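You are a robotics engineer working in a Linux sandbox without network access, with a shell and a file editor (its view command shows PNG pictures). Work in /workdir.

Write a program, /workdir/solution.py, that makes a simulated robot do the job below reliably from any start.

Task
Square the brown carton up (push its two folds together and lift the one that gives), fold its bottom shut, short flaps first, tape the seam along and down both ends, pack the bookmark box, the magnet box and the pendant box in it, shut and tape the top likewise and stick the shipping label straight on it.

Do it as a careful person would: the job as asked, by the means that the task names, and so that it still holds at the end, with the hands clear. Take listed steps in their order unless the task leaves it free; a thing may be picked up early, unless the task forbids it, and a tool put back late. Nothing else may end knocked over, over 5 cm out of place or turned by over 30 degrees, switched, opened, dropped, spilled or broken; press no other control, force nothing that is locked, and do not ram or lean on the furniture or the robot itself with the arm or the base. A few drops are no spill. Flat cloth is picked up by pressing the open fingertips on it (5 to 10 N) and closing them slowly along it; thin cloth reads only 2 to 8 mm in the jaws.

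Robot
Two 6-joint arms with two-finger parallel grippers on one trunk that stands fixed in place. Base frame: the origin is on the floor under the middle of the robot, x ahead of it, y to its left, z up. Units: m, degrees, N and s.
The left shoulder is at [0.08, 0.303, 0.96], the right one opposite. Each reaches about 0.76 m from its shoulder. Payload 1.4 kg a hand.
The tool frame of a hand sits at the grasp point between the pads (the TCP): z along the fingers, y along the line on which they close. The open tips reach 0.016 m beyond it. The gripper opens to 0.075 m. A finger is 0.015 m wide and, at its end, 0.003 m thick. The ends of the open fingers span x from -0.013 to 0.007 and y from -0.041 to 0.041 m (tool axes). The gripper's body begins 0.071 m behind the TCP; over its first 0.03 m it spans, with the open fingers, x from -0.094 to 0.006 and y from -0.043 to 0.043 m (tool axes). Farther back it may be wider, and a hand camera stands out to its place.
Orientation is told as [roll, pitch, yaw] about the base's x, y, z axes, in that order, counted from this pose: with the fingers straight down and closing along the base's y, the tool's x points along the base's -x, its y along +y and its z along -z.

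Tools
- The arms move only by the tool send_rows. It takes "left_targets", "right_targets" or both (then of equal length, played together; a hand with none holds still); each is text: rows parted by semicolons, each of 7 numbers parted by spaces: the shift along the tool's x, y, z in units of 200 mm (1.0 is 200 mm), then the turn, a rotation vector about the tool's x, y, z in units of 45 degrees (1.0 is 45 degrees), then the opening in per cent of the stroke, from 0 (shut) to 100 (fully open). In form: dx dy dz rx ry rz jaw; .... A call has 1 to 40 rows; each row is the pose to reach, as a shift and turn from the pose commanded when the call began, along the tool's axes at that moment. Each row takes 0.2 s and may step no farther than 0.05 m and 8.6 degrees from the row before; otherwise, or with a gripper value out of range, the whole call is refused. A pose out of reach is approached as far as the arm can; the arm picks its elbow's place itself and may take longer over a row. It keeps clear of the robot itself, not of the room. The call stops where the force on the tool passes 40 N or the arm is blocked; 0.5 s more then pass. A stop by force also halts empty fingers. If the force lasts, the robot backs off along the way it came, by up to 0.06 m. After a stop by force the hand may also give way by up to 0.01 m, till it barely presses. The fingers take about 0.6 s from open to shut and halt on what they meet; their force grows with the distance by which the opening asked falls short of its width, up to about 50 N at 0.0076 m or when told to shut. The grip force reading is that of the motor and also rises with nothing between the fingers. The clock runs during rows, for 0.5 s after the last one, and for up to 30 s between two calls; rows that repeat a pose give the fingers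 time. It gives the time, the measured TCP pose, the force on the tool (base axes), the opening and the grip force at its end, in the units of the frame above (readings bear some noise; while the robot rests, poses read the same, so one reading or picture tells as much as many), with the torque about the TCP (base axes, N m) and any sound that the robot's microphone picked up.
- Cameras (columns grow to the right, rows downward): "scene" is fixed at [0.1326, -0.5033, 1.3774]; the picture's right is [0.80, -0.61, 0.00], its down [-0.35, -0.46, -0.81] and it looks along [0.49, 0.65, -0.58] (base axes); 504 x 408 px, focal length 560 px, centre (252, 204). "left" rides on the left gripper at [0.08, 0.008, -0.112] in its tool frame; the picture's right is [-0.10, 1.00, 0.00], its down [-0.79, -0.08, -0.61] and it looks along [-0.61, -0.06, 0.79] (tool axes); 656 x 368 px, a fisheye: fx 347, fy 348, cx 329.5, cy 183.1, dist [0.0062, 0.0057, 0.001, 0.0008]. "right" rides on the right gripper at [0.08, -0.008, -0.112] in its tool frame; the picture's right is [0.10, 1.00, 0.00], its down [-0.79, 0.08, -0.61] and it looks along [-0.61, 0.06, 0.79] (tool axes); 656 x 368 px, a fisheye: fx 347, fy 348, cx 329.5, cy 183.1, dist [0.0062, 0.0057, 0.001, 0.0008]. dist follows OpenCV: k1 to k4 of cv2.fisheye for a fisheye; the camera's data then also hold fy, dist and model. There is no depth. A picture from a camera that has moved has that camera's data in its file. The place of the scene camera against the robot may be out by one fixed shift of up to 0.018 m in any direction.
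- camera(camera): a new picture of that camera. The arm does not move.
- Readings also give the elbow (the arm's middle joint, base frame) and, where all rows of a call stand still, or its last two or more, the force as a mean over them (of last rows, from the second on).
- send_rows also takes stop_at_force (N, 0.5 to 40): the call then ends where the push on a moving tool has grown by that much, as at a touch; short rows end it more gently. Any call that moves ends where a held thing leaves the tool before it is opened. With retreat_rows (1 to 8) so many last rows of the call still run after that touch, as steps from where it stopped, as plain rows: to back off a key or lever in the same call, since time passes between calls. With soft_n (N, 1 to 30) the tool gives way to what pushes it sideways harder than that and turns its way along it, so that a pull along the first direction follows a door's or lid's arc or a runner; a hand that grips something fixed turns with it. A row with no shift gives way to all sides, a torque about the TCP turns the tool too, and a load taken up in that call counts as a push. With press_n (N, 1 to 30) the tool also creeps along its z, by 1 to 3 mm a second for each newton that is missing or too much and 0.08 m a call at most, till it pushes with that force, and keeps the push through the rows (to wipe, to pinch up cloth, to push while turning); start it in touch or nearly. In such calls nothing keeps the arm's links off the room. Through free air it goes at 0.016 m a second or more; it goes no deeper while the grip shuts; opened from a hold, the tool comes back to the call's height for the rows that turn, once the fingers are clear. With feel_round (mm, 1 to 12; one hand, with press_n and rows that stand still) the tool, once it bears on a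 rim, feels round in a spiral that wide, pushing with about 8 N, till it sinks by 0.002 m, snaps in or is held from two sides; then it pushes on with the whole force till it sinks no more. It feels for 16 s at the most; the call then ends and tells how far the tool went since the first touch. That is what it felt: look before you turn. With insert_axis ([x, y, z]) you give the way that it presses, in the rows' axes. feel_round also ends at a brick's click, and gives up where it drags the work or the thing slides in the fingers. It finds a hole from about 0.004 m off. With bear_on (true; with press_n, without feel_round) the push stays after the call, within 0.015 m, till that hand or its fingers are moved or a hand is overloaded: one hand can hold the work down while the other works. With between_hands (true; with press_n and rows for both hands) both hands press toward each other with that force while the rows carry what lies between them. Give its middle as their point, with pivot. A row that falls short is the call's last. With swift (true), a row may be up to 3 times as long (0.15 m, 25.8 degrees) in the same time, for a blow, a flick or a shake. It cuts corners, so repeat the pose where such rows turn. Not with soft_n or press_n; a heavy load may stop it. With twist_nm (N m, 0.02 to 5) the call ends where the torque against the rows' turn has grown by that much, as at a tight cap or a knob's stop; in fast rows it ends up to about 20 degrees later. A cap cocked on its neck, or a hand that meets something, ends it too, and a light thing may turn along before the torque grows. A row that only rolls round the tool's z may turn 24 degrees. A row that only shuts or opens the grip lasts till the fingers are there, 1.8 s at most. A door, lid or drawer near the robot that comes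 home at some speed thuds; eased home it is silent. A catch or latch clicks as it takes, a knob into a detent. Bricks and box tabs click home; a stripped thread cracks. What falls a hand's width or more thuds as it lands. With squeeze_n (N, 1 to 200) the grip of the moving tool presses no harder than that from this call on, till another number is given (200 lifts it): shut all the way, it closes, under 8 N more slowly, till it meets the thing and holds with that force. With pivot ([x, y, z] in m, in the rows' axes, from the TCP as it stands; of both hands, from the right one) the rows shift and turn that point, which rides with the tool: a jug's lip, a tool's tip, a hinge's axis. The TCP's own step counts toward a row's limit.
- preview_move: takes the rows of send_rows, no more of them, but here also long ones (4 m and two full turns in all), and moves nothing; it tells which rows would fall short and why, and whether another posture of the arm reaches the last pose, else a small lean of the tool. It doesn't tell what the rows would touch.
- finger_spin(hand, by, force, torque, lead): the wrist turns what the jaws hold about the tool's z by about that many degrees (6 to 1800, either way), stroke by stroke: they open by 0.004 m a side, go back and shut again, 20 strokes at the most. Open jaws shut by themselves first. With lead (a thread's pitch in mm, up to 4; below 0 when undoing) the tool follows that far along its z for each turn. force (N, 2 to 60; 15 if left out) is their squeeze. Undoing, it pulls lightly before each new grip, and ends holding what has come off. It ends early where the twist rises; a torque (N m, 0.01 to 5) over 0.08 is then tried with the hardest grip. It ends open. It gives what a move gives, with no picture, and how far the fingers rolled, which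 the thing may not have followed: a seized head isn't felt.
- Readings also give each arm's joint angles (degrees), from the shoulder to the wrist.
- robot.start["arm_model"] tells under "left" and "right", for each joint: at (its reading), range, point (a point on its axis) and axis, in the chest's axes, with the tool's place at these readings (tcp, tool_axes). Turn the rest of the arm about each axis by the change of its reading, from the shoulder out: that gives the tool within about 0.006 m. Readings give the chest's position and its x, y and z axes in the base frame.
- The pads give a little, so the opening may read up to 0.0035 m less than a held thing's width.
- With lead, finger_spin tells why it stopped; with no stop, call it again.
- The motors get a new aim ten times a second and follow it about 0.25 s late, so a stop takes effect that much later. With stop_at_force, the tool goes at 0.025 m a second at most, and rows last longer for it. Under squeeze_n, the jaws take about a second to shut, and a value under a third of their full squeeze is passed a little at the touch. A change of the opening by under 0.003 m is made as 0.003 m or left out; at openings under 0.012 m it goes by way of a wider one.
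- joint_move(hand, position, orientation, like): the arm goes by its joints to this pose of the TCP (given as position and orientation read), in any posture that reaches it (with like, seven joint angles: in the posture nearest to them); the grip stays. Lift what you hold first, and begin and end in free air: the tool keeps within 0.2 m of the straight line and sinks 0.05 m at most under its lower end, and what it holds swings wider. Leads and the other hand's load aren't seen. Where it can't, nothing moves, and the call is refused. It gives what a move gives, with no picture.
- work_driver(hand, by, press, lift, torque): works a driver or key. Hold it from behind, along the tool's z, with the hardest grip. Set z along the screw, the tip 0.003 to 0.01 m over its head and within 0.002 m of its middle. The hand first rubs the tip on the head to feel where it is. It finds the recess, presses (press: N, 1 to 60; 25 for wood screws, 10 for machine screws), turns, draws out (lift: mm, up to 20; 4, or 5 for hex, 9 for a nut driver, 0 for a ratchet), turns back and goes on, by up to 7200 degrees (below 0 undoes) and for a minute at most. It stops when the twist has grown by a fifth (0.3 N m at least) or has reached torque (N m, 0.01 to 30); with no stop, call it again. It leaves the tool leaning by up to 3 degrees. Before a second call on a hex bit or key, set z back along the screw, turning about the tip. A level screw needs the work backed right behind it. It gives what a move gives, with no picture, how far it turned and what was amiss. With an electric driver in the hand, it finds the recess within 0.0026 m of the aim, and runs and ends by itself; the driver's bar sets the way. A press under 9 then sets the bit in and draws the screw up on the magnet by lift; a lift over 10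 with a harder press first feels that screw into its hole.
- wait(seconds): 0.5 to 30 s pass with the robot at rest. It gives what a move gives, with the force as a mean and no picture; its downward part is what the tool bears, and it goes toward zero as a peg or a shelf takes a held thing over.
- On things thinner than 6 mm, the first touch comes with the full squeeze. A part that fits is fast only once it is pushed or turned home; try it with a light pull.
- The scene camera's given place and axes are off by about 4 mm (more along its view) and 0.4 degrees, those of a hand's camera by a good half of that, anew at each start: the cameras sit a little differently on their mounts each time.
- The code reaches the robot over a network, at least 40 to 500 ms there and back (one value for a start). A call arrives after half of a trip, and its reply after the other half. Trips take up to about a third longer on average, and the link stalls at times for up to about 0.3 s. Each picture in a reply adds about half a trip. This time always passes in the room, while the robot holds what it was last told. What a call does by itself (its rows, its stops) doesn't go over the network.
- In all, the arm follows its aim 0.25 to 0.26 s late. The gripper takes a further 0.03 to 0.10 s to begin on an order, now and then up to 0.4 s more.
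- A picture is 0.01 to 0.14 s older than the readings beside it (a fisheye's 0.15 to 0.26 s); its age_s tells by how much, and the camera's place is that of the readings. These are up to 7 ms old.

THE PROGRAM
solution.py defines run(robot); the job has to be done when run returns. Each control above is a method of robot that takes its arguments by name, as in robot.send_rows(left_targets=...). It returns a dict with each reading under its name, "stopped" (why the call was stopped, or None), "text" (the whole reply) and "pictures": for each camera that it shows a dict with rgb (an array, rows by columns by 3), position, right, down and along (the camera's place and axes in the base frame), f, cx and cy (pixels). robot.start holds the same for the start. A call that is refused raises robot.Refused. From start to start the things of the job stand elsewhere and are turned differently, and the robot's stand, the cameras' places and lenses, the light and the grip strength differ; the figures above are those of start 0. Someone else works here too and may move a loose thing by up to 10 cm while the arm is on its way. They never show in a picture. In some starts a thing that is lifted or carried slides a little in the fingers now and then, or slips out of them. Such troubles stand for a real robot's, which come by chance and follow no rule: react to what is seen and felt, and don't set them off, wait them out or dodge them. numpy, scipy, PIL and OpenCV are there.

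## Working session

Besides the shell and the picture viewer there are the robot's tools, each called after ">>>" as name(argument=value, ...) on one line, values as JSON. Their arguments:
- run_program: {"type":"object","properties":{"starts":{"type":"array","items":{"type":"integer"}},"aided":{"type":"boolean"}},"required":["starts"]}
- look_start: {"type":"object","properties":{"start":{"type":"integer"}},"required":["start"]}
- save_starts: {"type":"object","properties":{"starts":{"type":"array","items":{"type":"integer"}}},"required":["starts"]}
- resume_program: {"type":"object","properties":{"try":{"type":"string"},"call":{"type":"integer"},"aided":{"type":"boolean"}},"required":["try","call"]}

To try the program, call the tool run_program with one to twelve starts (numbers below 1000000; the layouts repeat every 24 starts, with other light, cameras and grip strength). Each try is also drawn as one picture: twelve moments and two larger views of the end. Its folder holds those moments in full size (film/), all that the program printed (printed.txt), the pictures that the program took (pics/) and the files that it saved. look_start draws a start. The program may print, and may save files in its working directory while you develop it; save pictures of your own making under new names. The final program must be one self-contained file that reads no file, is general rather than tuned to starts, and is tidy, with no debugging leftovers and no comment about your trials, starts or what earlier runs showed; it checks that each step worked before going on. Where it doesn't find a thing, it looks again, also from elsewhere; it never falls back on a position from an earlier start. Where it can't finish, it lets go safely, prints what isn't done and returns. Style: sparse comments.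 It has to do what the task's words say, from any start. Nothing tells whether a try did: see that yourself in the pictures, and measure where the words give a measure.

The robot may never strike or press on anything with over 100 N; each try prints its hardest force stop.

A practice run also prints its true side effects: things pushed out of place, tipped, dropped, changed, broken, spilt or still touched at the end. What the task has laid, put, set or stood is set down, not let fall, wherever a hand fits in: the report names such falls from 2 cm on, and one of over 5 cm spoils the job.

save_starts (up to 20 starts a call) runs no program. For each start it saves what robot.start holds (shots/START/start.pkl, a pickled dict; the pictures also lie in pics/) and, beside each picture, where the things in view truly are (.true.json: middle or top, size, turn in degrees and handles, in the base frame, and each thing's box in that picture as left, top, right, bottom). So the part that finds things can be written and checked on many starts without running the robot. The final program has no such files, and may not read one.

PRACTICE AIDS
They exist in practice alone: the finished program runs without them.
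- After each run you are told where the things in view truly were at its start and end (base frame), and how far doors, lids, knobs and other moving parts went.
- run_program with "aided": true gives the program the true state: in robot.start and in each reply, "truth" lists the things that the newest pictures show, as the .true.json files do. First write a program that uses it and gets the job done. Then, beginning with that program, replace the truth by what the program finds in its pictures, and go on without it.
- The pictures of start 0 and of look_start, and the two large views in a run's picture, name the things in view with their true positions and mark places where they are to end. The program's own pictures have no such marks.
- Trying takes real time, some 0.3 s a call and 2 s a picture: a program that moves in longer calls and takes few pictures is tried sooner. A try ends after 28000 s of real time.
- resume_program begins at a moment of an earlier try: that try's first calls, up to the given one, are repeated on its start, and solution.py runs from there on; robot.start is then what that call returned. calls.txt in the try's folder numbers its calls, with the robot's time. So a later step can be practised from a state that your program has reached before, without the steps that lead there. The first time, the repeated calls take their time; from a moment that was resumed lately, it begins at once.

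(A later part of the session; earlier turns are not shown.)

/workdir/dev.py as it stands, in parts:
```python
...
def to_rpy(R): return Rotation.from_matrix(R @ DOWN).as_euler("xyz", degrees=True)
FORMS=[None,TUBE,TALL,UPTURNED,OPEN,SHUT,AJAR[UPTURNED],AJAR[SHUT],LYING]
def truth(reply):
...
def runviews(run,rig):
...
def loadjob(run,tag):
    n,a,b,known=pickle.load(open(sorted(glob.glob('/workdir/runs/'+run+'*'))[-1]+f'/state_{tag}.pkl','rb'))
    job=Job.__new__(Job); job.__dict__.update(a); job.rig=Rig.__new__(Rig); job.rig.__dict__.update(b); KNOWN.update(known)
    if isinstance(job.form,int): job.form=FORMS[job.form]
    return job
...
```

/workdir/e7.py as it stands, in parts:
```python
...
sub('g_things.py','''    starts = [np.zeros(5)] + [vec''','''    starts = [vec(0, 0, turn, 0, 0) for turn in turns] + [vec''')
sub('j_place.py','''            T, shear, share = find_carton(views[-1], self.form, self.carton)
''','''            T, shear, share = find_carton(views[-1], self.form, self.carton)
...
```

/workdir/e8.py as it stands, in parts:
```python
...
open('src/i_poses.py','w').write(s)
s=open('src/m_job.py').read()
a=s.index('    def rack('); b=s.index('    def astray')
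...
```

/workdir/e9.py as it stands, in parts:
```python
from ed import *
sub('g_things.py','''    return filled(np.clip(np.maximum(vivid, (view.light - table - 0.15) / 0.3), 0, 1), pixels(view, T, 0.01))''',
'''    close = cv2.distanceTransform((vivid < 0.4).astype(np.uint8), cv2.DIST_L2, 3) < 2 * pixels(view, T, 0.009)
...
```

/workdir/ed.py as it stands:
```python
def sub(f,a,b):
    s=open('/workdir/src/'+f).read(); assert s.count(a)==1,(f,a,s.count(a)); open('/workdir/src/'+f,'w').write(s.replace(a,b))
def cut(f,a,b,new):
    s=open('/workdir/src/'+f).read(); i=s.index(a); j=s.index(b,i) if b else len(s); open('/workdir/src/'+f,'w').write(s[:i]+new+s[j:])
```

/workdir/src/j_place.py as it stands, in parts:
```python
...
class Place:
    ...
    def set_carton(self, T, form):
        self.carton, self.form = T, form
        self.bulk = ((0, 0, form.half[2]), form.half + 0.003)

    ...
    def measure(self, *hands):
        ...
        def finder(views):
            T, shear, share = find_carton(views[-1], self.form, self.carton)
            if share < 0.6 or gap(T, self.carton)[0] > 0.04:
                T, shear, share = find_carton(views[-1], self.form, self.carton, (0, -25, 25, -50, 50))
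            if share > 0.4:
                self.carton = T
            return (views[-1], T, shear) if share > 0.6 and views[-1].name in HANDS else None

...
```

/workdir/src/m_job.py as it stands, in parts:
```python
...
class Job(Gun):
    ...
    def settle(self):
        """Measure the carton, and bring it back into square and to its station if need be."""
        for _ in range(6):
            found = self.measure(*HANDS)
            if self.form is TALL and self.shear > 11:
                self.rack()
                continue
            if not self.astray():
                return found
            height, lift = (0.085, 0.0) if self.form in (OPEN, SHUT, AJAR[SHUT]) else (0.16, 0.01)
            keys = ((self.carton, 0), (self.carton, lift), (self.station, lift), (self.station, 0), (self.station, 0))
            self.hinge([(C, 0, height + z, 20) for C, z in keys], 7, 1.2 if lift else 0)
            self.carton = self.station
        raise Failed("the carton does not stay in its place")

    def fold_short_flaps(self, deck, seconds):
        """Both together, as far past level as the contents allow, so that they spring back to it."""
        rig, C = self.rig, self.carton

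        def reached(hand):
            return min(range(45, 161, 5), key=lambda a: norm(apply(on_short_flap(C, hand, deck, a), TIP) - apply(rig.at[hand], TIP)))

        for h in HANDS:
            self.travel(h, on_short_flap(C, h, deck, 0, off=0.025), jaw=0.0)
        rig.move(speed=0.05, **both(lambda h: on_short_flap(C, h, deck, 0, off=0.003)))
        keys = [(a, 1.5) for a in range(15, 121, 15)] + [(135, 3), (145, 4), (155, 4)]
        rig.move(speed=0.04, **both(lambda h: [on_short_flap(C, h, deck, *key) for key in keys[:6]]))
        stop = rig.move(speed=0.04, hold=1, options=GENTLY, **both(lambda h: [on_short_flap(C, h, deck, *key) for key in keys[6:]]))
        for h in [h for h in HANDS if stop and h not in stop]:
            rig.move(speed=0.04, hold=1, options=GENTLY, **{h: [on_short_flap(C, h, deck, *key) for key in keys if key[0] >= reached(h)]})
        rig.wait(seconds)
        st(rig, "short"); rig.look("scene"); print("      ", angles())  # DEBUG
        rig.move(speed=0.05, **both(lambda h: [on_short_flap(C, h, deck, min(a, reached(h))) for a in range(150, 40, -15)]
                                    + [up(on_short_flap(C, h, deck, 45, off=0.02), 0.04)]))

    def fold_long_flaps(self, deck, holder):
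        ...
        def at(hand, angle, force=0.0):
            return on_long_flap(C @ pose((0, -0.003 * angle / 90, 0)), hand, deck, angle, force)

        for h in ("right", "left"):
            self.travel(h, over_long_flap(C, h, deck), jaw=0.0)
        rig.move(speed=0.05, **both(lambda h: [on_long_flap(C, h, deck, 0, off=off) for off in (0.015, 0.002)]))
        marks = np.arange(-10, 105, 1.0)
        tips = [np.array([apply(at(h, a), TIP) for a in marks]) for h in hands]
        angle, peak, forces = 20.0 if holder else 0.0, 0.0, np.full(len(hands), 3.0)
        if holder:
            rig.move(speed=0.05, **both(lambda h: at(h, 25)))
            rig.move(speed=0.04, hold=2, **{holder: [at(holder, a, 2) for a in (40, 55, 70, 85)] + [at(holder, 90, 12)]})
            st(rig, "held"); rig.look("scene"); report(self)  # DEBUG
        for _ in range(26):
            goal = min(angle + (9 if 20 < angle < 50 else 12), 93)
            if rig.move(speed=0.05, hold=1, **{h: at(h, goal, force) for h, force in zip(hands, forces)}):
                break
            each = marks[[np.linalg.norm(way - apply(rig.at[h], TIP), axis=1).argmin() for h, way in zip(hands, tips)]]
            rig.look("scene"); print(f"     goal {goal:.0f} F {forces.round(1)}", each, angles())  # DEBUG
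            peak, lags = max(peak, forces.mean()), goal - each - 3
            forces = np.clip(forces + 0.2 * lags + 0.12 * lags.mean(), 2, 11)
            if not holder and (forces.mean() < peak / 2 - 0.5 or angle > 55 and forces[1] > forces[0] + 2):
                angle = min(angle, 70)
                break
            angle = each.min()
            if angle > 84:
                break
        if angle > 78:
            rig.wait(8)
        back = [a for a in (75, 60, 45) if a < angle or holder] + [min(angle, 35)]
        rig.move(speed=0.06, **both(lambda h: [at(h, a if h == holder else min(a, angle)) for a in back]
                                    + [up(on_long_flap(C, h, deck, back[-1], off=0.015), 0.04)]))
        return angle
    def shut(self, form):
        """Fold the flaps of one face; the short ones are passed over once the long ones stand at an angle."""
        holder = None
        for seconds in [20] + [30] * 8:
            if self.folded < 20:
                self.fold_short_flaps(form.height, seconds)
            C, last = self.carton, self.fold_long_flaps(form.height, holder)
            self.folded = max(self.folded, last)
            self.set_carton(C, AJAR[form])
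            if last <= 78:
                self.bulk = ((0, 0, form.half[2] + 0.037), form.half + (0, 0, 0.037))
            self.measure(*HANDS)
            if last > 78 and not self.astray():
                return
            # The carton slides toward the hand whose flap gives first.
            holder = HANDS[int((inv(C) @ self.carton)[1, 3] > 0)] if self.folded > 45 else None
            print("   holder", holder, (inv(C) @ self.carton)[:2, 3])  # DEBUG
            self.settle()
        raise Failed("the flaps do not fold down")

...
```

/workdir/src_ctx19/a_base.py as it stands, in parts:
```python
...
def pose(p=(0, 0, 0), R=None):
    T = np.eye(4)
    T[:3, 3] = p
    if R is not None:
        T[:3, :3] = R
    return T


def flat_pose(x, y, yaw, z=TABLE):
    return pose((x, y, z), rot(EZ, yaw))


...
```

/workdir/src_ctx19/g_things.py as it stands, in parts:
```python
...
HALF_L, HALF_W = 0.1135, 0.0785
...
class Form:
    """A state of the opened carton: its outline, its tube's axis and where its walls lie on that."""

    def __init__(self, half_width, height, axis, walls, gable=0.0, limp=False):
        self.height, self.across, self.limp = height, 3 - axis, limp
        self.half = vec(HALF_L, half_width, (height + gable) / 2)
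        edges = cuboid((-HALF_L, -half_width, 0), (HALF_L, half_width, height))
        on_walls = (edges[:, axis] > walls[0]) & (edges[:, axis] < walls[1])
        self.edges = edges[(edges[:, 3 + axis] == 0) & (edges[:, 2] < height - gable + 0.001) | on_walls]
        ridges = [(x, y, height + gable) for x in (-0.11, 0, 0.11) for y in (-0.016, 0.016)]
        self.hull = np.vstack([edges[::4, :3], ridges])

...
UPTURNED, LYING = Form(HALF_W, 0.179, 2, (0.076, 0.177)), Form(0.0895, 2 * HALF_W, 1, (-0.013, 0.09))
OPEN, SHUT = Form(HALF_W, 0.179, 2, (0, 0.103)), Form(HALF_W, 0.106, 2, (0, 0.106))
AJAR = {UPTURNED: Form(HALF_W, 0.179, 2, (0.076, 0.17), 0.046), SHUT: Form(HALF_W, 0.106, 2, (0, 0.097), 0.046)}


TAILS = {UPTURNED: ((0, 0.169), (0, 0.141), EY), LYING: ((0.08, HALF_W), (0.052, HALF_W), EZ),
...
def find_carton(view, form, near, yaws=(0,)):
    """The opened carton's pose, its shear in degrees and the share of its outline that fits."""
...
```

```bash
cd /workdir && python3 - <<'E'
from ed import *
sub('m_job.py',"[(135, 3), (145, 4), (155, 4)]","[(135, 3.5), (145, 4.5), (155, 5.5)]")
sub('g_things.py',"gable=0.0, limp=False):","gable=0.0, gape=0.016, limp=False):")
sub('g_things.py',"for y in (-0.016, 0.016)]","for y in (-gape, gape)]")
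sub('g_things.py',"""AJAR = {UPTURNED: Form(HALF_W, 0.179, 2, (0.076, 0.17), 0.046), SHUT: Form(HALF_W, 0.106, 2, (0, 0.097), 0.046)}

""","""AJAR, GAPING = ({UPTURNED: Form(HALF_W, 0.179, 2, (0.076, 0.17), *roof), SHUT: Form(HALF_W, 0.106, 2, (0, 0.097), *roof)}
                for roof in ((0.046, 0.016), (0.067, 0.044)))""")
sub('m_job.py',"""            self.set_carton(C, AJAR[form])
            if last <= 78:
                self.bulk = ((0, 0, form.half[2] + 0.037), form.half + (0, 0, 0.037))
""","""            self.set_carton(C, (AJAR if self.folded > 78 else GAPING)[form])
""")
sub('m_job.py',"(OPEN, SHUT, AJAR[SHUT])","(OPEN, SHUT, AJAR[SHUT], GAPING[SHUT])")
cut('m_job.py',"        angle, peak, forces = 20.0 if holder","        if holder:\n","""        angle, lags, forces = 20.0 if holder else 0.0, np.zeros(len(hands)), np.full(len(hands), 3.0)
""")
sub('m_job.py',"        for _ in range(26):\n            goal","        for _ in range(48):\n            goal")
cut('m_job.py',"            peak, lags = max(peak","            angle = each.min()","""            leapt = angle > 25 and lags.max() > -1 and each.min() > goal + 4
            lags = goal - each - 3
            # Up to about 30 degrees the flaps may wedge on the short ones, and then give way at once.
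            forces = np.clip(forces + 0.2 * lags + 0.12 * lags.mean(), 2, np.interp(each.mean(), (20, 29, 36, 48), (11, 7, 7, 11)))
            if not holder and (leapt or angle > 55 and forces[1] > forces[0] + 2):
                angle = min(angle, 70)
                break
""")
E
cat > t95.py <<'E'
from dev import *
job=loadjob('107_start1031',3)
for name,v in runviews('107_start1031',job.rig):
    n=int(name.split('_')[0])
    if 245<n<335:
        print(name,end=' ')
        for f in (AJAR,GAPING): find_carton(v,f[UPTURNED],job.station@pose((0,0.04 if v.T[0,3]>9 else 0,0)))
E
python3 t95.py | sed 's/  */ /g' | paste - - | cut -c1-150; sed -n '/def fold_long_flaps/,/def shut/p' src/m_job.py | sed -n 12,34p
```

```text
256_left fit left [ 2.7 0.8 -0.9 0. -0.3] 0.73	 fit left [ 2.7 0.9 -0.8 0. -0.3] 0.73
259_right fit right [-5.1 1.4 -0.7 0. 0.2] 1.04	 fit right [-5.1 1.4 -0.6 0. 0.2] 1.04
292_left fit left [ 8. 56.9 -19.2 0. 0. ] 0.79	 fit left [ 8. 56.9 -19.2 0. 0. ] 0.79
295_right fit right [ 1.6 60.8 -20.1 0. -2. ] 0.99	 fit right [ 1.6 60.8 -20.1 0. -2. ] 0.99
299_left fit left [ 9.1 55.7 -19.3 0. -0. ] 0.76	 fit left [ 9.1 55.7 -19.3 0. -0. ] 0.76
302_right fit right [ 1.8 61.8 -20.3 0. -2.5] 1.00	 fit right [ 1.8 61.9 -20.3 0. -2.5] 1.02
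305_left fit left [ 9.7 55.1 -19.3 0. -0.1] 0.76	 fit left [ 9.7 55.2 -19.3 0. -0.2] 0.75
308_right fit right [ 1.8 61.7 -20.5 0. -2.5] 1.01	 fit right [ 1.8 61.6 -20.5 0. -2.5] 1.01
319_left fit left [ 9.9 14.7 -9.3 0. -0.4] 0.42	 fit left [ 8. 1.3 -0.6 0. -0.8] 0.94
322_left fit left [ 5.9 -1. -1.4 0. -1. ] 0.91	 fit left [ 5.9 -1.1 -1.4 0. -1. ] 0.91
325_right fit right [ 0.5 -1.9 -0.1 0. -1.4] 1.00	 fit right [ 0.5 -1.9 -0.1 0. -1.4] 1.00
328_right fit right [ 1. 0.5 -1.2 0. -1.4] 1.00	 fit right [ 1. 0.5 -1.2 0. -1.4] 1.00
        tips = [np.array([apply(at(h, a), TIP) for a in marks]) for h in hands]
        angle, lags, forces = 20.0 if holder else 0.0, np.zeros(len(hands)), np.full(len(hands), 3.0)
        if holder:
            rig.move(speed=0.05, **both(lambda h: at(h, 25)))
            rig.move(speed=0.04, hold=2, **{holder: [at(holder, a, 2) for a in (40, 55, 70, 85)] + [at(holder, 90, 12)]})
            st(rig, "held"); rig.look("scene"); report(self)  # DEBUG
        for _ in range(48):
            goal = min(angle + (9 if 20 < angle < 50 else 12), 93)
            if rig.move(speed=0.05, hold=1, **{h: at(h, goal, force) for h, force in zip(hands, forces)}):
                break
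            each = marks[[np.linalg.norm(way - apply(rig.at[h], TIP), axis=1).argmin() for h, way in zip(hands, tips)]]
            rig.look("scene"); print(f"     goal {goal:.0f} F {forces.round(1)}", each, angles())  # DEBUG
            leapt = angle > 25 and lags.max() > -1 and each.min() > goal + 4
            lags = goal - each - 3
            # Up to about 30 degrees the flaps may wedge on the short ones, and then give way at once.
            forces = np.clip(forces + 0.2 * lags + 0.12 * lags.mean(), 2, np.interp(each.mean(), (20, 29, 36, 48), (11, 7, 7, 11)))
            if not holder and (leapt or angle > 55 and forces[1] > forces[0] + 2):
                angle = min(angle, 70)
                break
            angle = each.min()
            if angle > 84:
                break
        if angle > 78:
```

```bash
cd /workdir && python3 - <<'E'
from ed import *
sub('j_place.py',"""            if share > 0.4:
                self.carton = T
""","""            T = T @ flat_pose(0, 0, 180 * (T[1, 0] > 0), 0)
            if share > 0.4:
                self.carton = T
""")
s=open('dev.py').read().replace("AJAR[SHUT],LYING]","AJAR[SHUT],LYING,GAPING[UPTURNED],GAPING[SHUT]]"); open('dev.py','w').write(s)
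E
X="travel off\|fit" W=190 T=40 ./sl.sh 107 1017 9; sed -n 5,128p src/k_boxes.py
```

```text
-- 9 packing the pendant box 04:59:50
 box pendant 1 0.54 [ 0. -15. 6.] 1.02 0.29
 !#463 {'right hand out of reach, approached as far as the arm can': 'row 1 (row 1: the arm is stretched; short by 0.0 m and 5.0 degrees)'}
 box pendant 1 0.55 [ -1.5 -15. -1. ] 0.98 0.26
 box pendant 1 0.44 [ 15. -16.5 -44. ] 0.45 0.58
 box pendant 1 0.32 [-15. 21. 10.] 0.50 0.54
 box pendant 1 0.72 [ 0. 12. 26.] 0.32 0.81
 box pendant 1 0.67 [ -6. -12. 31.] 0.57 0.69
[#487 859s] drag | l p=[0.368 0.278 1.033] e=[ 0. -0. -2.] F=[-0.8 -0.8 -1.4] o=0.0 | r p=[ 0.63 -0.633 0.8 ] e=[26. -6. 36.] F=[ 0.2 0.7 10.7] o=0.0
 box pendant 1 0.74 [ 0. 10.5 -14. ] 0.22 0.77
 box pendant 1 0.68 [ -3. -6. -19.] 0.58 0.70
 box pendant 1 0.43 [-12. 12. -19.] 1.12 0.60
 box pendant 1 0.79 [12. 4.5 -4. ] 0.60 0.79
 box pendant 1 0.27 [-22.5 13.5 71. ] 0.68 0.45
 box pendant 1 0.80 [10.5 1.5 -6. ] 0.57 0.81
 box pendant 1 0.24 [-24. 10.5 70. ] 0.71 0.41
 box pendant 1 0.81 [12. 3. -6.] 0.59 0.81
 box pendant 1 0.27 [-18. 12. -20.] 0.45 0.44
 box pendant 1 0.81 [12. 3. -8.] 0.59 0.81
 Failed the pendant box cannot be taken None [ 0.622 -0.545 0.859]
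 box pendant 1 0.31 [-21. 12. 70.] 0.70 0.38
 box pendant 1 0.79 [9. 0. 9.] 0.34 0.79
 box pendant 1 0.22 [21. 0. 2.] 0.53 0.52
 box pendant 1 0.51 [ 7.5 18. 5. ] 0.70 0.61
 box pendant 1 0.79 [15. 3. -4.] 0.56 0.80
 box pendant 1 0.30 [-22.5 13.5 -21. ] 0.72 0.43
 box pendant 1 0.78 [15. 0. -8.] 0.54 0.79
 box pendant 1 0.36 [ 9. 22.5 8. ] 0.69 0.44
 box pendant 1 0.79 [12. 3. -6.] 0.57 0.79
 box pendant 1 0.37 [ 9. 10.5 6. ] 0.92 0.61
 box pendant 1 0.77 [12. 4.5 -2. ] 0.53 0.79
 box pendant 1 0.26 [-24. 13.5 -21. ] 0.80 0.28
 box pendant 1 0.73 [-12. 3. 0.] 0.35 0.88
 box pendant 1 0.58 [ 6. 7.5 27. ] 0.62 0.68
[#578 1080s] drag | l p=[0.367 0.276 1.035] e=[ 0. -2. 1.] F=[-0.4 0.5 -1.5] o=0.0 | r p=[ 0.558 -0.468 0.762] e=[ 0. 2. -5.] F=[ 1.7 0.2 -0.9] o=0.0
 box pendant 1 0.64 [ -4.5 -25.5 65. ] 1.00 0.34
 Failed the pendant box cannot be taken None [ 0.499 -0.42 0.894]
 box pendant 1 0.42 [16.5 3. -2. ] 1.00 0.67
 box pendant 1 0.62 [15. 0. -2.] 1.02 0.87
 box pendant 1 0.96 [-1.5 -1.5 -3. ] 1.00 1.00
ALL_LEANS = (0, 12, -12, 24, -24, 36, 44, 50)


def box_jaw(name):
    return min(STROKE, BOXES[name][1][1] + 0.024)


def turns(name):
    return range(0, 360, 90 if name == "pendant" else 180)


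def grasps(name, leans=ALL_LEANS):
    """Grasps (turn, lean, offset) of a box, the plainest first."""
    offsets = (0.0, -0.03, 0.03) if name == "bookmark" else (0.0,)
    return [(turn + twist, lean, offset) for twist in (0, -7, 7) for offset in offsets for lean in leans for turn in turns(name)]


class Boxes(Place):
    def ease(self, name, T, blocks, hand, grasp):
        H = T @ box_grasp(name, *grasp)
        return self.slack(hand, [H, up(H, 0.05)], blocks, box_jaw(name))

    def graspable(self, name, T, blocks, need=0.011, leans=ALL_LEANS):
        return any(self.ease(name, T, blocks, h, grasp) > need for grasp in grasps(name, leans) for h in HANDS)

    def packable(self, name, T, blocks, need=0.011):
        """The right hand's grasp with which a box at T can go into the carton, or None."""
        options = [(turn, lean, PACKING_OFFSET) for lean in PACKING_LEANS for turn in turns(name)]
        grasp, value = first_good(options, lambda grasp: self.ease(name, T, blocks, "right", grasp), 0.011)
        return grasp if value > need else None

    def spot_test(self, name, keep_out, suits):
        """Whether a box may be left at a place: free, suitable, and in no other box's way."""
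        blocks, balls = self.blocks(name), box_balls(name)
        others = [(rival, T, self.blocks(name, rival)) for rival, T in self.boxes.items() if rival != name]
        others = [entry for entry in others if self.graspable(*entry)]

        def test(S):
            there, here = placed(S, balls), [lying(S, BOXES[name][1])]
            return (self.on_table(S[:3, 3]) > 0.04 and beside(there, blocks) > 0.02 and beside(there, keep_out) > 0.008
                    and suits(S) and all(self.graspable(rival, T, rest + here) for rival, T, rest in others))

        return test

    def carry(self, name, keep_out, suits):
        """Lift a box to the nearest place that suits; tells whether there is one."""
        T, blocks, test = self.boxes[name], self.blocks(name), self.spot_test(name, keep_out, suits)
        ways = {}
        for need in (0.009, 0.004):
            for hand, grasp in itertools.product(HANDS, grasps(name)):
                if (hand, grasp[1]) not in ways and self.ease(name, T, blocks, hand, grasp) > need:
                    ways[hand, grasp[1]] = grasp
        spots = [flat_pose(x, y, yaw) for x in np.arange(0.26, 0.62, 0.025) for y in np.arange(-0.6, self.wall, 0.025)
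                 for yaw in range(0, turns(name)[1], 15)]
        for S in filter(test, sorted(spots, key=lambda S: norm(S[:3, 3] - T[:3, 3]))) if ways else ():
            for ((hand, _), grasp), turn in itertools.product(ways.items(), turns(name)):
                across = self.form is not None and hand == "left" and S[1, 3] < self.station[1, 3]
                if not across and self.ease(name, S, blocks, hand, (turn, *grasp[1:])) > 0.008:
                    self.rest(other(hand))
                    if self.pick(name, hand, grasp):
                        self.set_down(hand, name, S, S @ box_grasp(name, turn, *grasp[1:]))
                    return True
        return False

    def drag_plan(self, T, top, balls, blocks, test):
        """A hand, its pose on a thing's top, and a place close by that passes the test and that it can drag the thing to."""
        def ease(S, hand, press):
            return self.slack(hand, [S @ press, up(S @ press, 0.04)], blocks)

        ways = [(h, pressing(top, bearing, tilt, side)) for h in HANDS for tilt in (40, 55)
                for bearing in range(0, 360, 20) for side in (1, -1)]
        ways = [way for way in ways if ease(T, *way) > 0.004]
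        steps = np.arange(-0.14, 0.141, 0.02)
        moves = sorted(itertools.product(steps, steps, (0, -15, 15, -30, 30)), key=lambda m: math.hypot(m[0], m[1], m[2] * 0.002))
        close = min(0.008, beside(placed(T, balls), blocks) - 0.002)
        for x, y, turn in [m for m in moves if math.hypot(m[0], m[1]) > 0.03] if ways else ():
            S = shifted(turned(T, apply(T, top), EZ, turn), (x, y, 0))
            if all(beside(placed(blend(T, S, s), balls), blocks) > close for s in (0.25, 0.5, 0.75, 1)) and test(S):
                way, value = first_good(ways, lambda way: min(ease(blend(T, S, s), *way) for s in (0, 0.5, 1)), 0.012)
                if value > 0.004:
                    return (*way, S)
        return None

    def drag(self, T, S, presses, force):
        """Slide a thing from T to S under the fingertips, whose poses on it are given for one hand or both."""
        def way(hand):
            A, M, B = [blend(T, S, s) @ presses[hand] for s in (0, 0.5, 1)]
            pull = (B[:3, 3] - A[:3, 3]) / max(gap(A, B)[0], 0.02) * force / 2
            keys = ((A, 0), (A, pull), (M, pull), (B, pull), (B, 0))
            return [A] + [pushing(hand, H, (along - EZ * force, apply(H, TIP))) for H, along in keys]

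        self.rest(*[h for h in HANDS if h not in presses])
        for h, press in presses.items():
            self.travel(h, up(T @ press, 0.04), jaw=0.0)
        self.rig.move(speed=0.04, turn=15, hold=1, **{h: way(h) for h in presses})
        st(self.rig, "drag")  # DEBUG
        self.rig.move(speed=0.06, **{h: [up(S @ press, z) for z in (0, 0.04)] for h, press in presses.items()})

    def nudge_box(self, name, keep_out, suits):
        """Drag a box that no grasp can take; tells whether there is a place for it."""
        T, top = self.boxes[name], EZ * BOXES[name][1][2]
        plan = self.drag_plan(T, top, box_balls(name), self.blocks(name), self.spot_test(name, keep_out, suits))
        if plan and self.locate(name, plan[0], T @ plan[1]):
            self.drag(self.boxes[name], plan[2], {plan[0]: plan[1]}, 6)
            self.boxes[name] = plan[2]
            self.locate(name, plan[0], plan[2] @ plan[1])
        return plan is not None

    def locate(self, name, hand, H):
        """Look at a box again; tells whether it still lies about where it was."""
        old, size = self.boxes[name], BOXES[name][1]
        new = self.inspect(lambda views, near=None: find_box(views, name, near), old[:3, 3], name + " box", hand, H,
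                           old[:3, 3] + EZ * size[2], box_jaw(name))
        turn = wrap(heading(new[:3, 0]) - heading(old[:3, 0]), turns(name)[1])
        self.boxes[name] = flat_pose(*new[:2, 3], heading(old[:3, 0]) + turn)
        return norm(new[:3, 3] - old[:3, 3]) < 0.015 and abs(turn) < 9

    def pick(self, name, hand, grasp):
        rig = self.rig
        if not self.locate(name, hand, self.boxes[name] @ box_grasp(name, *grasp)):
            return False
        H = self.boxes[name] @ box_grasp(name, *grasp)
        if self.ease(name, self.boxes[name], self.blocks(name), hand, grasp) < 0.002:
            return False
```

```bash
cd /workdir && ls && cat src/k_boxes.py
```

```text
__pycache__
build.py
crop.py
dev.py
dry.out
dry.py
dry.txt
e1.py
e2.py
e3.py
e4.py
e5.py
e6.py
e7.py
e8.py
e9.py
ed.py
ends.py
fp.py
go.sh
guns.pkl
jx.py
layouts.pkl
lf.py
lg.sh
lift.py
marks.pkl
mont.py
o1.txt
o2.txt
olddev.py
pics
pics.py
real_105.py
recog.pkl
rl.py
runs
sh.sh
shots
sl.sh
solution.py
src
src_ctx10
src_ctx11
src_ctx12
src_ctx13
src_ctx14
src_ctx15
src_ctx16
src_ctx17
src_ctx18
src_ctx19
src_ctx7
src_ctx9
start0
su.py
sum.sh
t1.py
t10.py
t11.py
t12.py
t13.py
t14.py
t15.py
t16.py
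t17.py
t18.py
t19.py
t2.py
t20.py
t21.py
t22.py
t23.py
t3.py
t30.py
t31.py
t32.py
t33.py
t34.py
t35.py
t36.py
t37.py
t38.py
t39.py
t4.py
t40.py
t41.py
t42.py
t43.py
t44.py
t45.py
t46.py
t47.py
t48.py
t49.py
t5.py
t50.py
t51.py
t52.py
t53.py
t54.py
t55.py
t56.py
t57.py
t58.py
t59.py
t5b.py
t6.py
t60.py
t61.py
t62.py
t63.py
t64.py
t65.py
t66.py
t67.py
t68.py
t69.py
t7.py
t70.py
t71.py
t72.py
t73.py
t73b.py
t74.py
t75.py
t76.py
t77.py
t78.py
t8.py
t80.py
t81.py
t82.py
t83.py
t84.py
t85.py
t86.py
t87.py
t88.py
t89.py
t9.py
t90.py
t91.py
t92.py
t93.py
t94.py
t95.py
tx.py
v
# ---------------------------------------------------------------- moving the boxes

GENTLY = {"stop_at_force": 14}
PACKING_LEANS = (-7, 0, -14)
ALL_LEANS = (0, 12, -12, 24, -24, 36, 44, 50)


def box_jaw(name):
    return min(STROKE, BOXES[name][1][1] + 0.024)


def turns(name):
    return range(0, 360, 90 if name == "pendant" else 180)


def grasps(name, leans=ALL_LEANS):
    """Grasps (turn, lean, offset) of a box, the plainest first."""
    offsets = (0.0, -0.03, 0.03) if name == "bookmark" else (0.0,)
    return [(turn + twist, lean, offset) for twist in (0, -7, 7) for offset in offsets for lean in leans for turn in turns(name)]


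class Boxes(Place):
    def ease(self, name, T, blocks, hand, grasp):
        H = T @ box_grasp(name, *grasp)
        return self.slack(hand, [H, up(H, 0.05)], blocks, box_jaw(name))

    def graspable(self, name, T, blocks, need=0.011, leans=ALL_LEANS):
        return any(self.ease(name, T, blocks, h, grasp) > need for grasp in grasps(name, leans) for h in HANDS)

    def packable(self, name, T, blocks, need=0.011):
        """The right hand's grasp with which a box at T can go into the carton, or None."""
        options = [(turn, lean, PACKING_OFFSET) for lean in PACKING_LEANS for turn in turns(name)]
        grasp, value = first_good(options, lambda grasp: self.ease(name, T, blocks, "right", grasp), 0.011)
        return grasp if value > need else None

    def spot_test(self, name, keep_out, suits):
        """Whether a box may be left at a place: free, suitable, and in no other box's way."""
        blocks, balls = self.blocks(name), box_balls(name)
        others = [(rival, T, self.blocks(name, rival)) for rival, T in self.boxes.items() if rival != name]
        others = [entry for entry in others if self.graspable(*entry)]

        def test(S):
            there, here = placed(S, balls), [lying(S, BOXES[name][1])]
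            return (self.on_table(S[:3, 3]) > 0.04 and beside(there, blocks) > 0.02 and beside(there, keep_out) > 0.008
                    and suits(S) and all(self.graspable(rival, T, rest + here) for rival, T, rest in others))

        return test

    def carry(self, name, keep_out, suits):
        """Lift a box to the nearest place that suits; tells whether there is one."""
        T, blocks, test = self.boxes[name], self.blocks(name), self.spot_test(name, keep_out, suits)
        ways = {}
        for need in (0.009, 0.004):
            for hand, grasp in itertools.product(HANDS, grasps(name)):
                if (hand, grasp[1]) not in ways and self.ease(name, T, blocks, hand, grasp) > need:
                    ways[hand, grasp[1]] = grasp
        spots = [flat_pose(x, y, yaw) for x in np.arange(0.26, 0.62, 0.025) for y in np.arange(-0.6, self.wall, 0.025)
                 for yaw in range(0, turns(name)[1], 15)]
        for S in filter(test, sorted(spots, key=lambda S: norm(S[:3, 3] - T[:3, 3]))) if ways else ():
            for ((hand, _), grasp), turn in itertools.product(ways.items(), turns(name)):
                across = self.form is not None and hand == "left" and S[1, 3] < self.station[1, 3]
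                if not across and self.ease(name, S, blocks, hand, (turn, *grasp[1:])) > 0.008:
                    self.rest(other(hand))
                    if self.pick(name, hand, grasp):
                        self.set_down(hand, name, S, S @ box_grasp(name, turn, *grasp[1:]))
                    return True
        return False

    def drag_plan(self, T, top, balls, blocks, test):
        """A hand, its pose on a thing's top, and a place close by that passes the test and that it can drag the thing to."""
        def ease(S, hand, press):
            return self.slack(hand, [S @ press, up(S @ press, 0.04)], blocks)

        ways = [(h, pressing(top, bearing, tilt, side)) for h in HANDS for tilt in (40, 55)
                for bearing in range(0, 360, 20) for side in (1, -1)]
        ways = [way for way in ways if ease(T, *way) > 0.004]
        steps = np.arange(-0.14, 0.141, 0.02)
        moves = sorted(itertools.product(steps, steps, (0, -15, 15, -30, 30)), key=lambda m: math.hypot(m[0], m[1], m[2] * 0.002))
        close = min(0.008, beside(placed(T, balls), blocks) - 0.002)
        for x, y, turn in [m for m in moves if math.hypot(m[0], m[1]) > 0.03] if ways else ():
            S = shifted(turned(T, apply(T, top), EZ, turn), (x, y, 0))
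            if all(beside(placed(blend(T, S, s), balls), blocks) > close for s in (0.25, 0.5, 0.75, 1)) and test(S):
                way, value = first_good(ways, lambda way: min(ease(blend(T, S, s), *way) for s in (0, 0.5, 1)), 0.012)
                if value > 0.004:
                    return (*way, S)
        return None

    def drag(self, T, S, presses, force):
        """Slide a thing from T to S under the fingertips, whose poses on it are given for one hand or both."""
        def way(hand):
            A, M, B = [blend(T, S, s) @ presses[hand] for s in (0, 0.5, 1)]
            pull = (B[:3, 3] - A[:3, 3]) / max(gap(A, B)[0], 0.02) * force / 2
            keys = ((A, 0), (A, pull), (M, pull), (B, pull), (B, 0))
            return [A] + [pushing(hand, H, (along - EZ * force, apply(H, TIP))) for H, along in keys]

        self.rest(*[h for h in HANDS if h not in presses])
        for h, press in presses.items():
            self.travel(h, up(T @ press, 0.04), jaw=0.0)
        self.rig.move(speed=0.04, turn=15, hold=1, **{h: way(h) for h in presses})
        st(self.rig, "drag")  # DEBUG
        self.rig.move(speed=0.06, **{h: [up(S @ press, z) for z in (0, 0.04)] for h, press in presses.items()})

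    def nudge_box(self, name, keep_out, suits):
        """Drag a box that no grasp can take; tells whether there is a place for it."""
        T, top = self.boxes[name], EZ * BOXES[name][1][2]
        plan = self.drag_plan(T, top, box_balls(name), self.blocks(name), self.spot_test(name, keep_out, suits))
        if plan and self.locate(name, plan[0], T @ plan[1]):
            self.drag(self.boxes[name], plan[2], {plan[0]: plan[1]}, 6)
            self.boxes[name] = plan[2]
            self.locate(name, plan[0], plan[2] @ plan[1])
        return plan is not None

    def locate(self, name, hand, H):
        """Look at a box again; tells whether it still lies about where it was."""
        old, size = self.boxes[name], BOXES[name][1]
        new = self.inspect(lambda views, near=None: find_box(views, name, near), old[:3, 3], name + " box", hand, H,
                           old[:3, 3] + EZ * size[2], box_jaw(name))
        turn = wrap(heading(new[:3, 0]) - heading(old[:3, 0]), turns(name)[1])
        self.boxes[name] = flat_pose(*new[:2, 3], heading(old[:3, 0]) + turn)
        return norm(new[:3, 3] - old[:3, 3]) < 0.015 and abs(turn) < 9

    def pick(self, name, hand, grasp):
        rig = self.rig
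        if not self.locate(name, hand, self.boxes[name] @ box_grasp(name, *grasp)):
            return False
        H = self.boxes[name] @ box_grasp(name, *grasp)
        if self.ease(name, self.boxes[name], self.blocks(name), hand, grasp) < 0.002:
            return False
        self.travel(hand, up(H, 0.05), jaw=box_jaw(name))
        if not rig.move(speed=0.05, hold=1, options=GENTLY, **{hand: H}):
            if abs(rig.grip(hand, 10) - BOXES[name][1][1]) < 0.006:
                self.load[hand] = placed(inv(box_grasp(name, *grasp)), box_balls(name))
                self.carried = (hand, name, self.boxes.pop(name), H)
                rig.move(speed=0.06, hold=1, **{hand: up(H, 0.04)})
                return True
        rig.release(hand, box_jaw(name))
        rig.move(**{hand: up(H, 0.06)})
        return False

    def set_down(self, hand, name, place, H):
        rig = self.rig
        self.travel(hand, up(H, 0.04))
        rig.move(speed=0.05, hold=1, options=GENTLY, **{hand: H})
        rig.release(hand, box_jaw(name))
        self.load[hand], self.carried, self.boxes[name] = None, None, place
        rig.move(**{hand: up(H, 0.06)})

    def clear_table(self, keep_out):
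        """Move the boxes that lie in the way, or that the carton would hide, to where they can be fetched later."""
        standing = Block(up(self.station, OPEN.height / 2), OPEN.half + 0.008)

        def improve(name):
            T, now, later = self.boxes[name], self.blocks(name), self.blocks(name, "carton") + [standing]
            if beside(placed(T, box_balls(name)), keep_out) > 0 and self.graspable(name, T, later, 0.008):
                return False
            return (self.carry(name, keep_out, lambda S: S[1, 3] < self.station[1, 3] and self.packable(name, S, later))
                    or self.carry(name, keep_out + [self.staging()], lambda S: self.graspable(name, S, later))
                    or self.carry(name, keep_out, lambda S: self.graspable(name, S, later))
                    or self.nudge_box(name, keep_out, lambda S: self.graspable(name, S, later))
                    or not self.graspable(name, T, now, 0.004) and self.nudge_box(name, [], lambda S: self.graspable(name, S, now)))

        for _ in range(10):
            if not any(map(improve, list(self.boxes))):
                break

    def staging(self):
        """Where the left hand passes boxes to the right one."""
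        return Block(self.station @ pose((-0.2, -0.06, 0)), (0.1, 0.11, 0.05))

    def make_way(self, name):
        """Move a box that lies beside the named one or where that is to be passed on."""
        zones = [self.staging(), lying(self.boxes[name], BOXES[name][1] + 0.08)]
        for rival, T in list(self.boxes.items()):
            if rival != name and beside(placed(T, box_balls(rival)), zones) < 0:
                blocks = self.blocks(rival, name)
                if any(self.carry(rival, some, lambda S: self.graspable(rival, S, blocks)) for some in (zones, zones[:1])
                       if beside(placed(T, box_balls(rival)), some) < 0):
                    return True
        return False

    def fetch(self, name):
        """Get a box into the right hand, by way of the table if need be; returns the grasp."""
        views = []
        for _ in range(12):
            T, blocks = self.boxes[name], self.blocks(name)
            grasp = self.packable(name, T, blocks, 0.004)

            def handy(S):
                return self.graspable(name, S, blocks, leans=ALL_LEANS[:3])

            if grasp:
                self.rest("left")
                if self.pick(name, "right", grasp):
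                    return grasp
            elif not (self.carry(name, [], lambda S: self.packable(name, S, blocks)) or self.make_way(name)
                      or not handy(T) and (self.carry(name, [], handy) or self.nudge_box(name, [], handy))
                      or not self.graspable(name, T, blocks) and self.nudge_box(name, [], lambda S: self.graspable(name, S, blocks))):
                if len(views) > 1:
                    break
                hand = HANDS[int(T[1, 3] < self.station[1, 3])]
                self.rest(other(hand))
                views += self.view_from(hand, T[:3, 3], avoid=views)
                self.boxes[name] = self.hunt(lambda views: find_box(views, name, T[:3, 3], 0.2), name + " box", T[:3, 3], views)
        raise Failed(f"the {name} box cannot be taken")

    def lies_inside(self, name):
        middle, views = apply(self.carton, (0, 0, 0.05)), []
        for _ in range(2):
            views += self.view_from("right", middle, (0.3, 0.36), (72, 90), avoid=views, show=apply(self.carton, INSIDE))
            if views and box_area(views[-1], name, self.carton) > 0.17:
                return True
        return False

    def pack(self, name):
        rig = self.rig
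        for _ in range(3):
            if name not in self.boxes:
                break
            self.rest("left")
            self.measure("right")
            lean = self.fetch(name)[1]
            way = packing_way(self.carton, name, lean)
            self.travel("right", way[0])
            try:
                stop = rig.move(right=way[1:], speed=0.05, turn=20, hold=1, options=GENTLY)
            except Slipped:
                stop = None
            st(rig, "seat", ["right"]); rig.look("right")  # DEBUG
            out = [T for T in way[::-1] if T[2, 3] > rig.at["right"][2, 3] + 0.005] or way[:1]
            if stop and rig.at["right"][2, 3] > way[-1][2, 3] + 0.012:
                rig.move(right=out, speed=0.06, turn=20)
                self.set_down(*self.carried)
            else:
                rig.release("right", BOXES[name][1][1] + 0.007)
                self.load["right"], self.carried = None, None
                rig.move(right=out, speed=0.06, turn=20)
        if name in self.boxes or not self.lies_inside(name):
            raise Failed(f"the {name} box does not go in")
```

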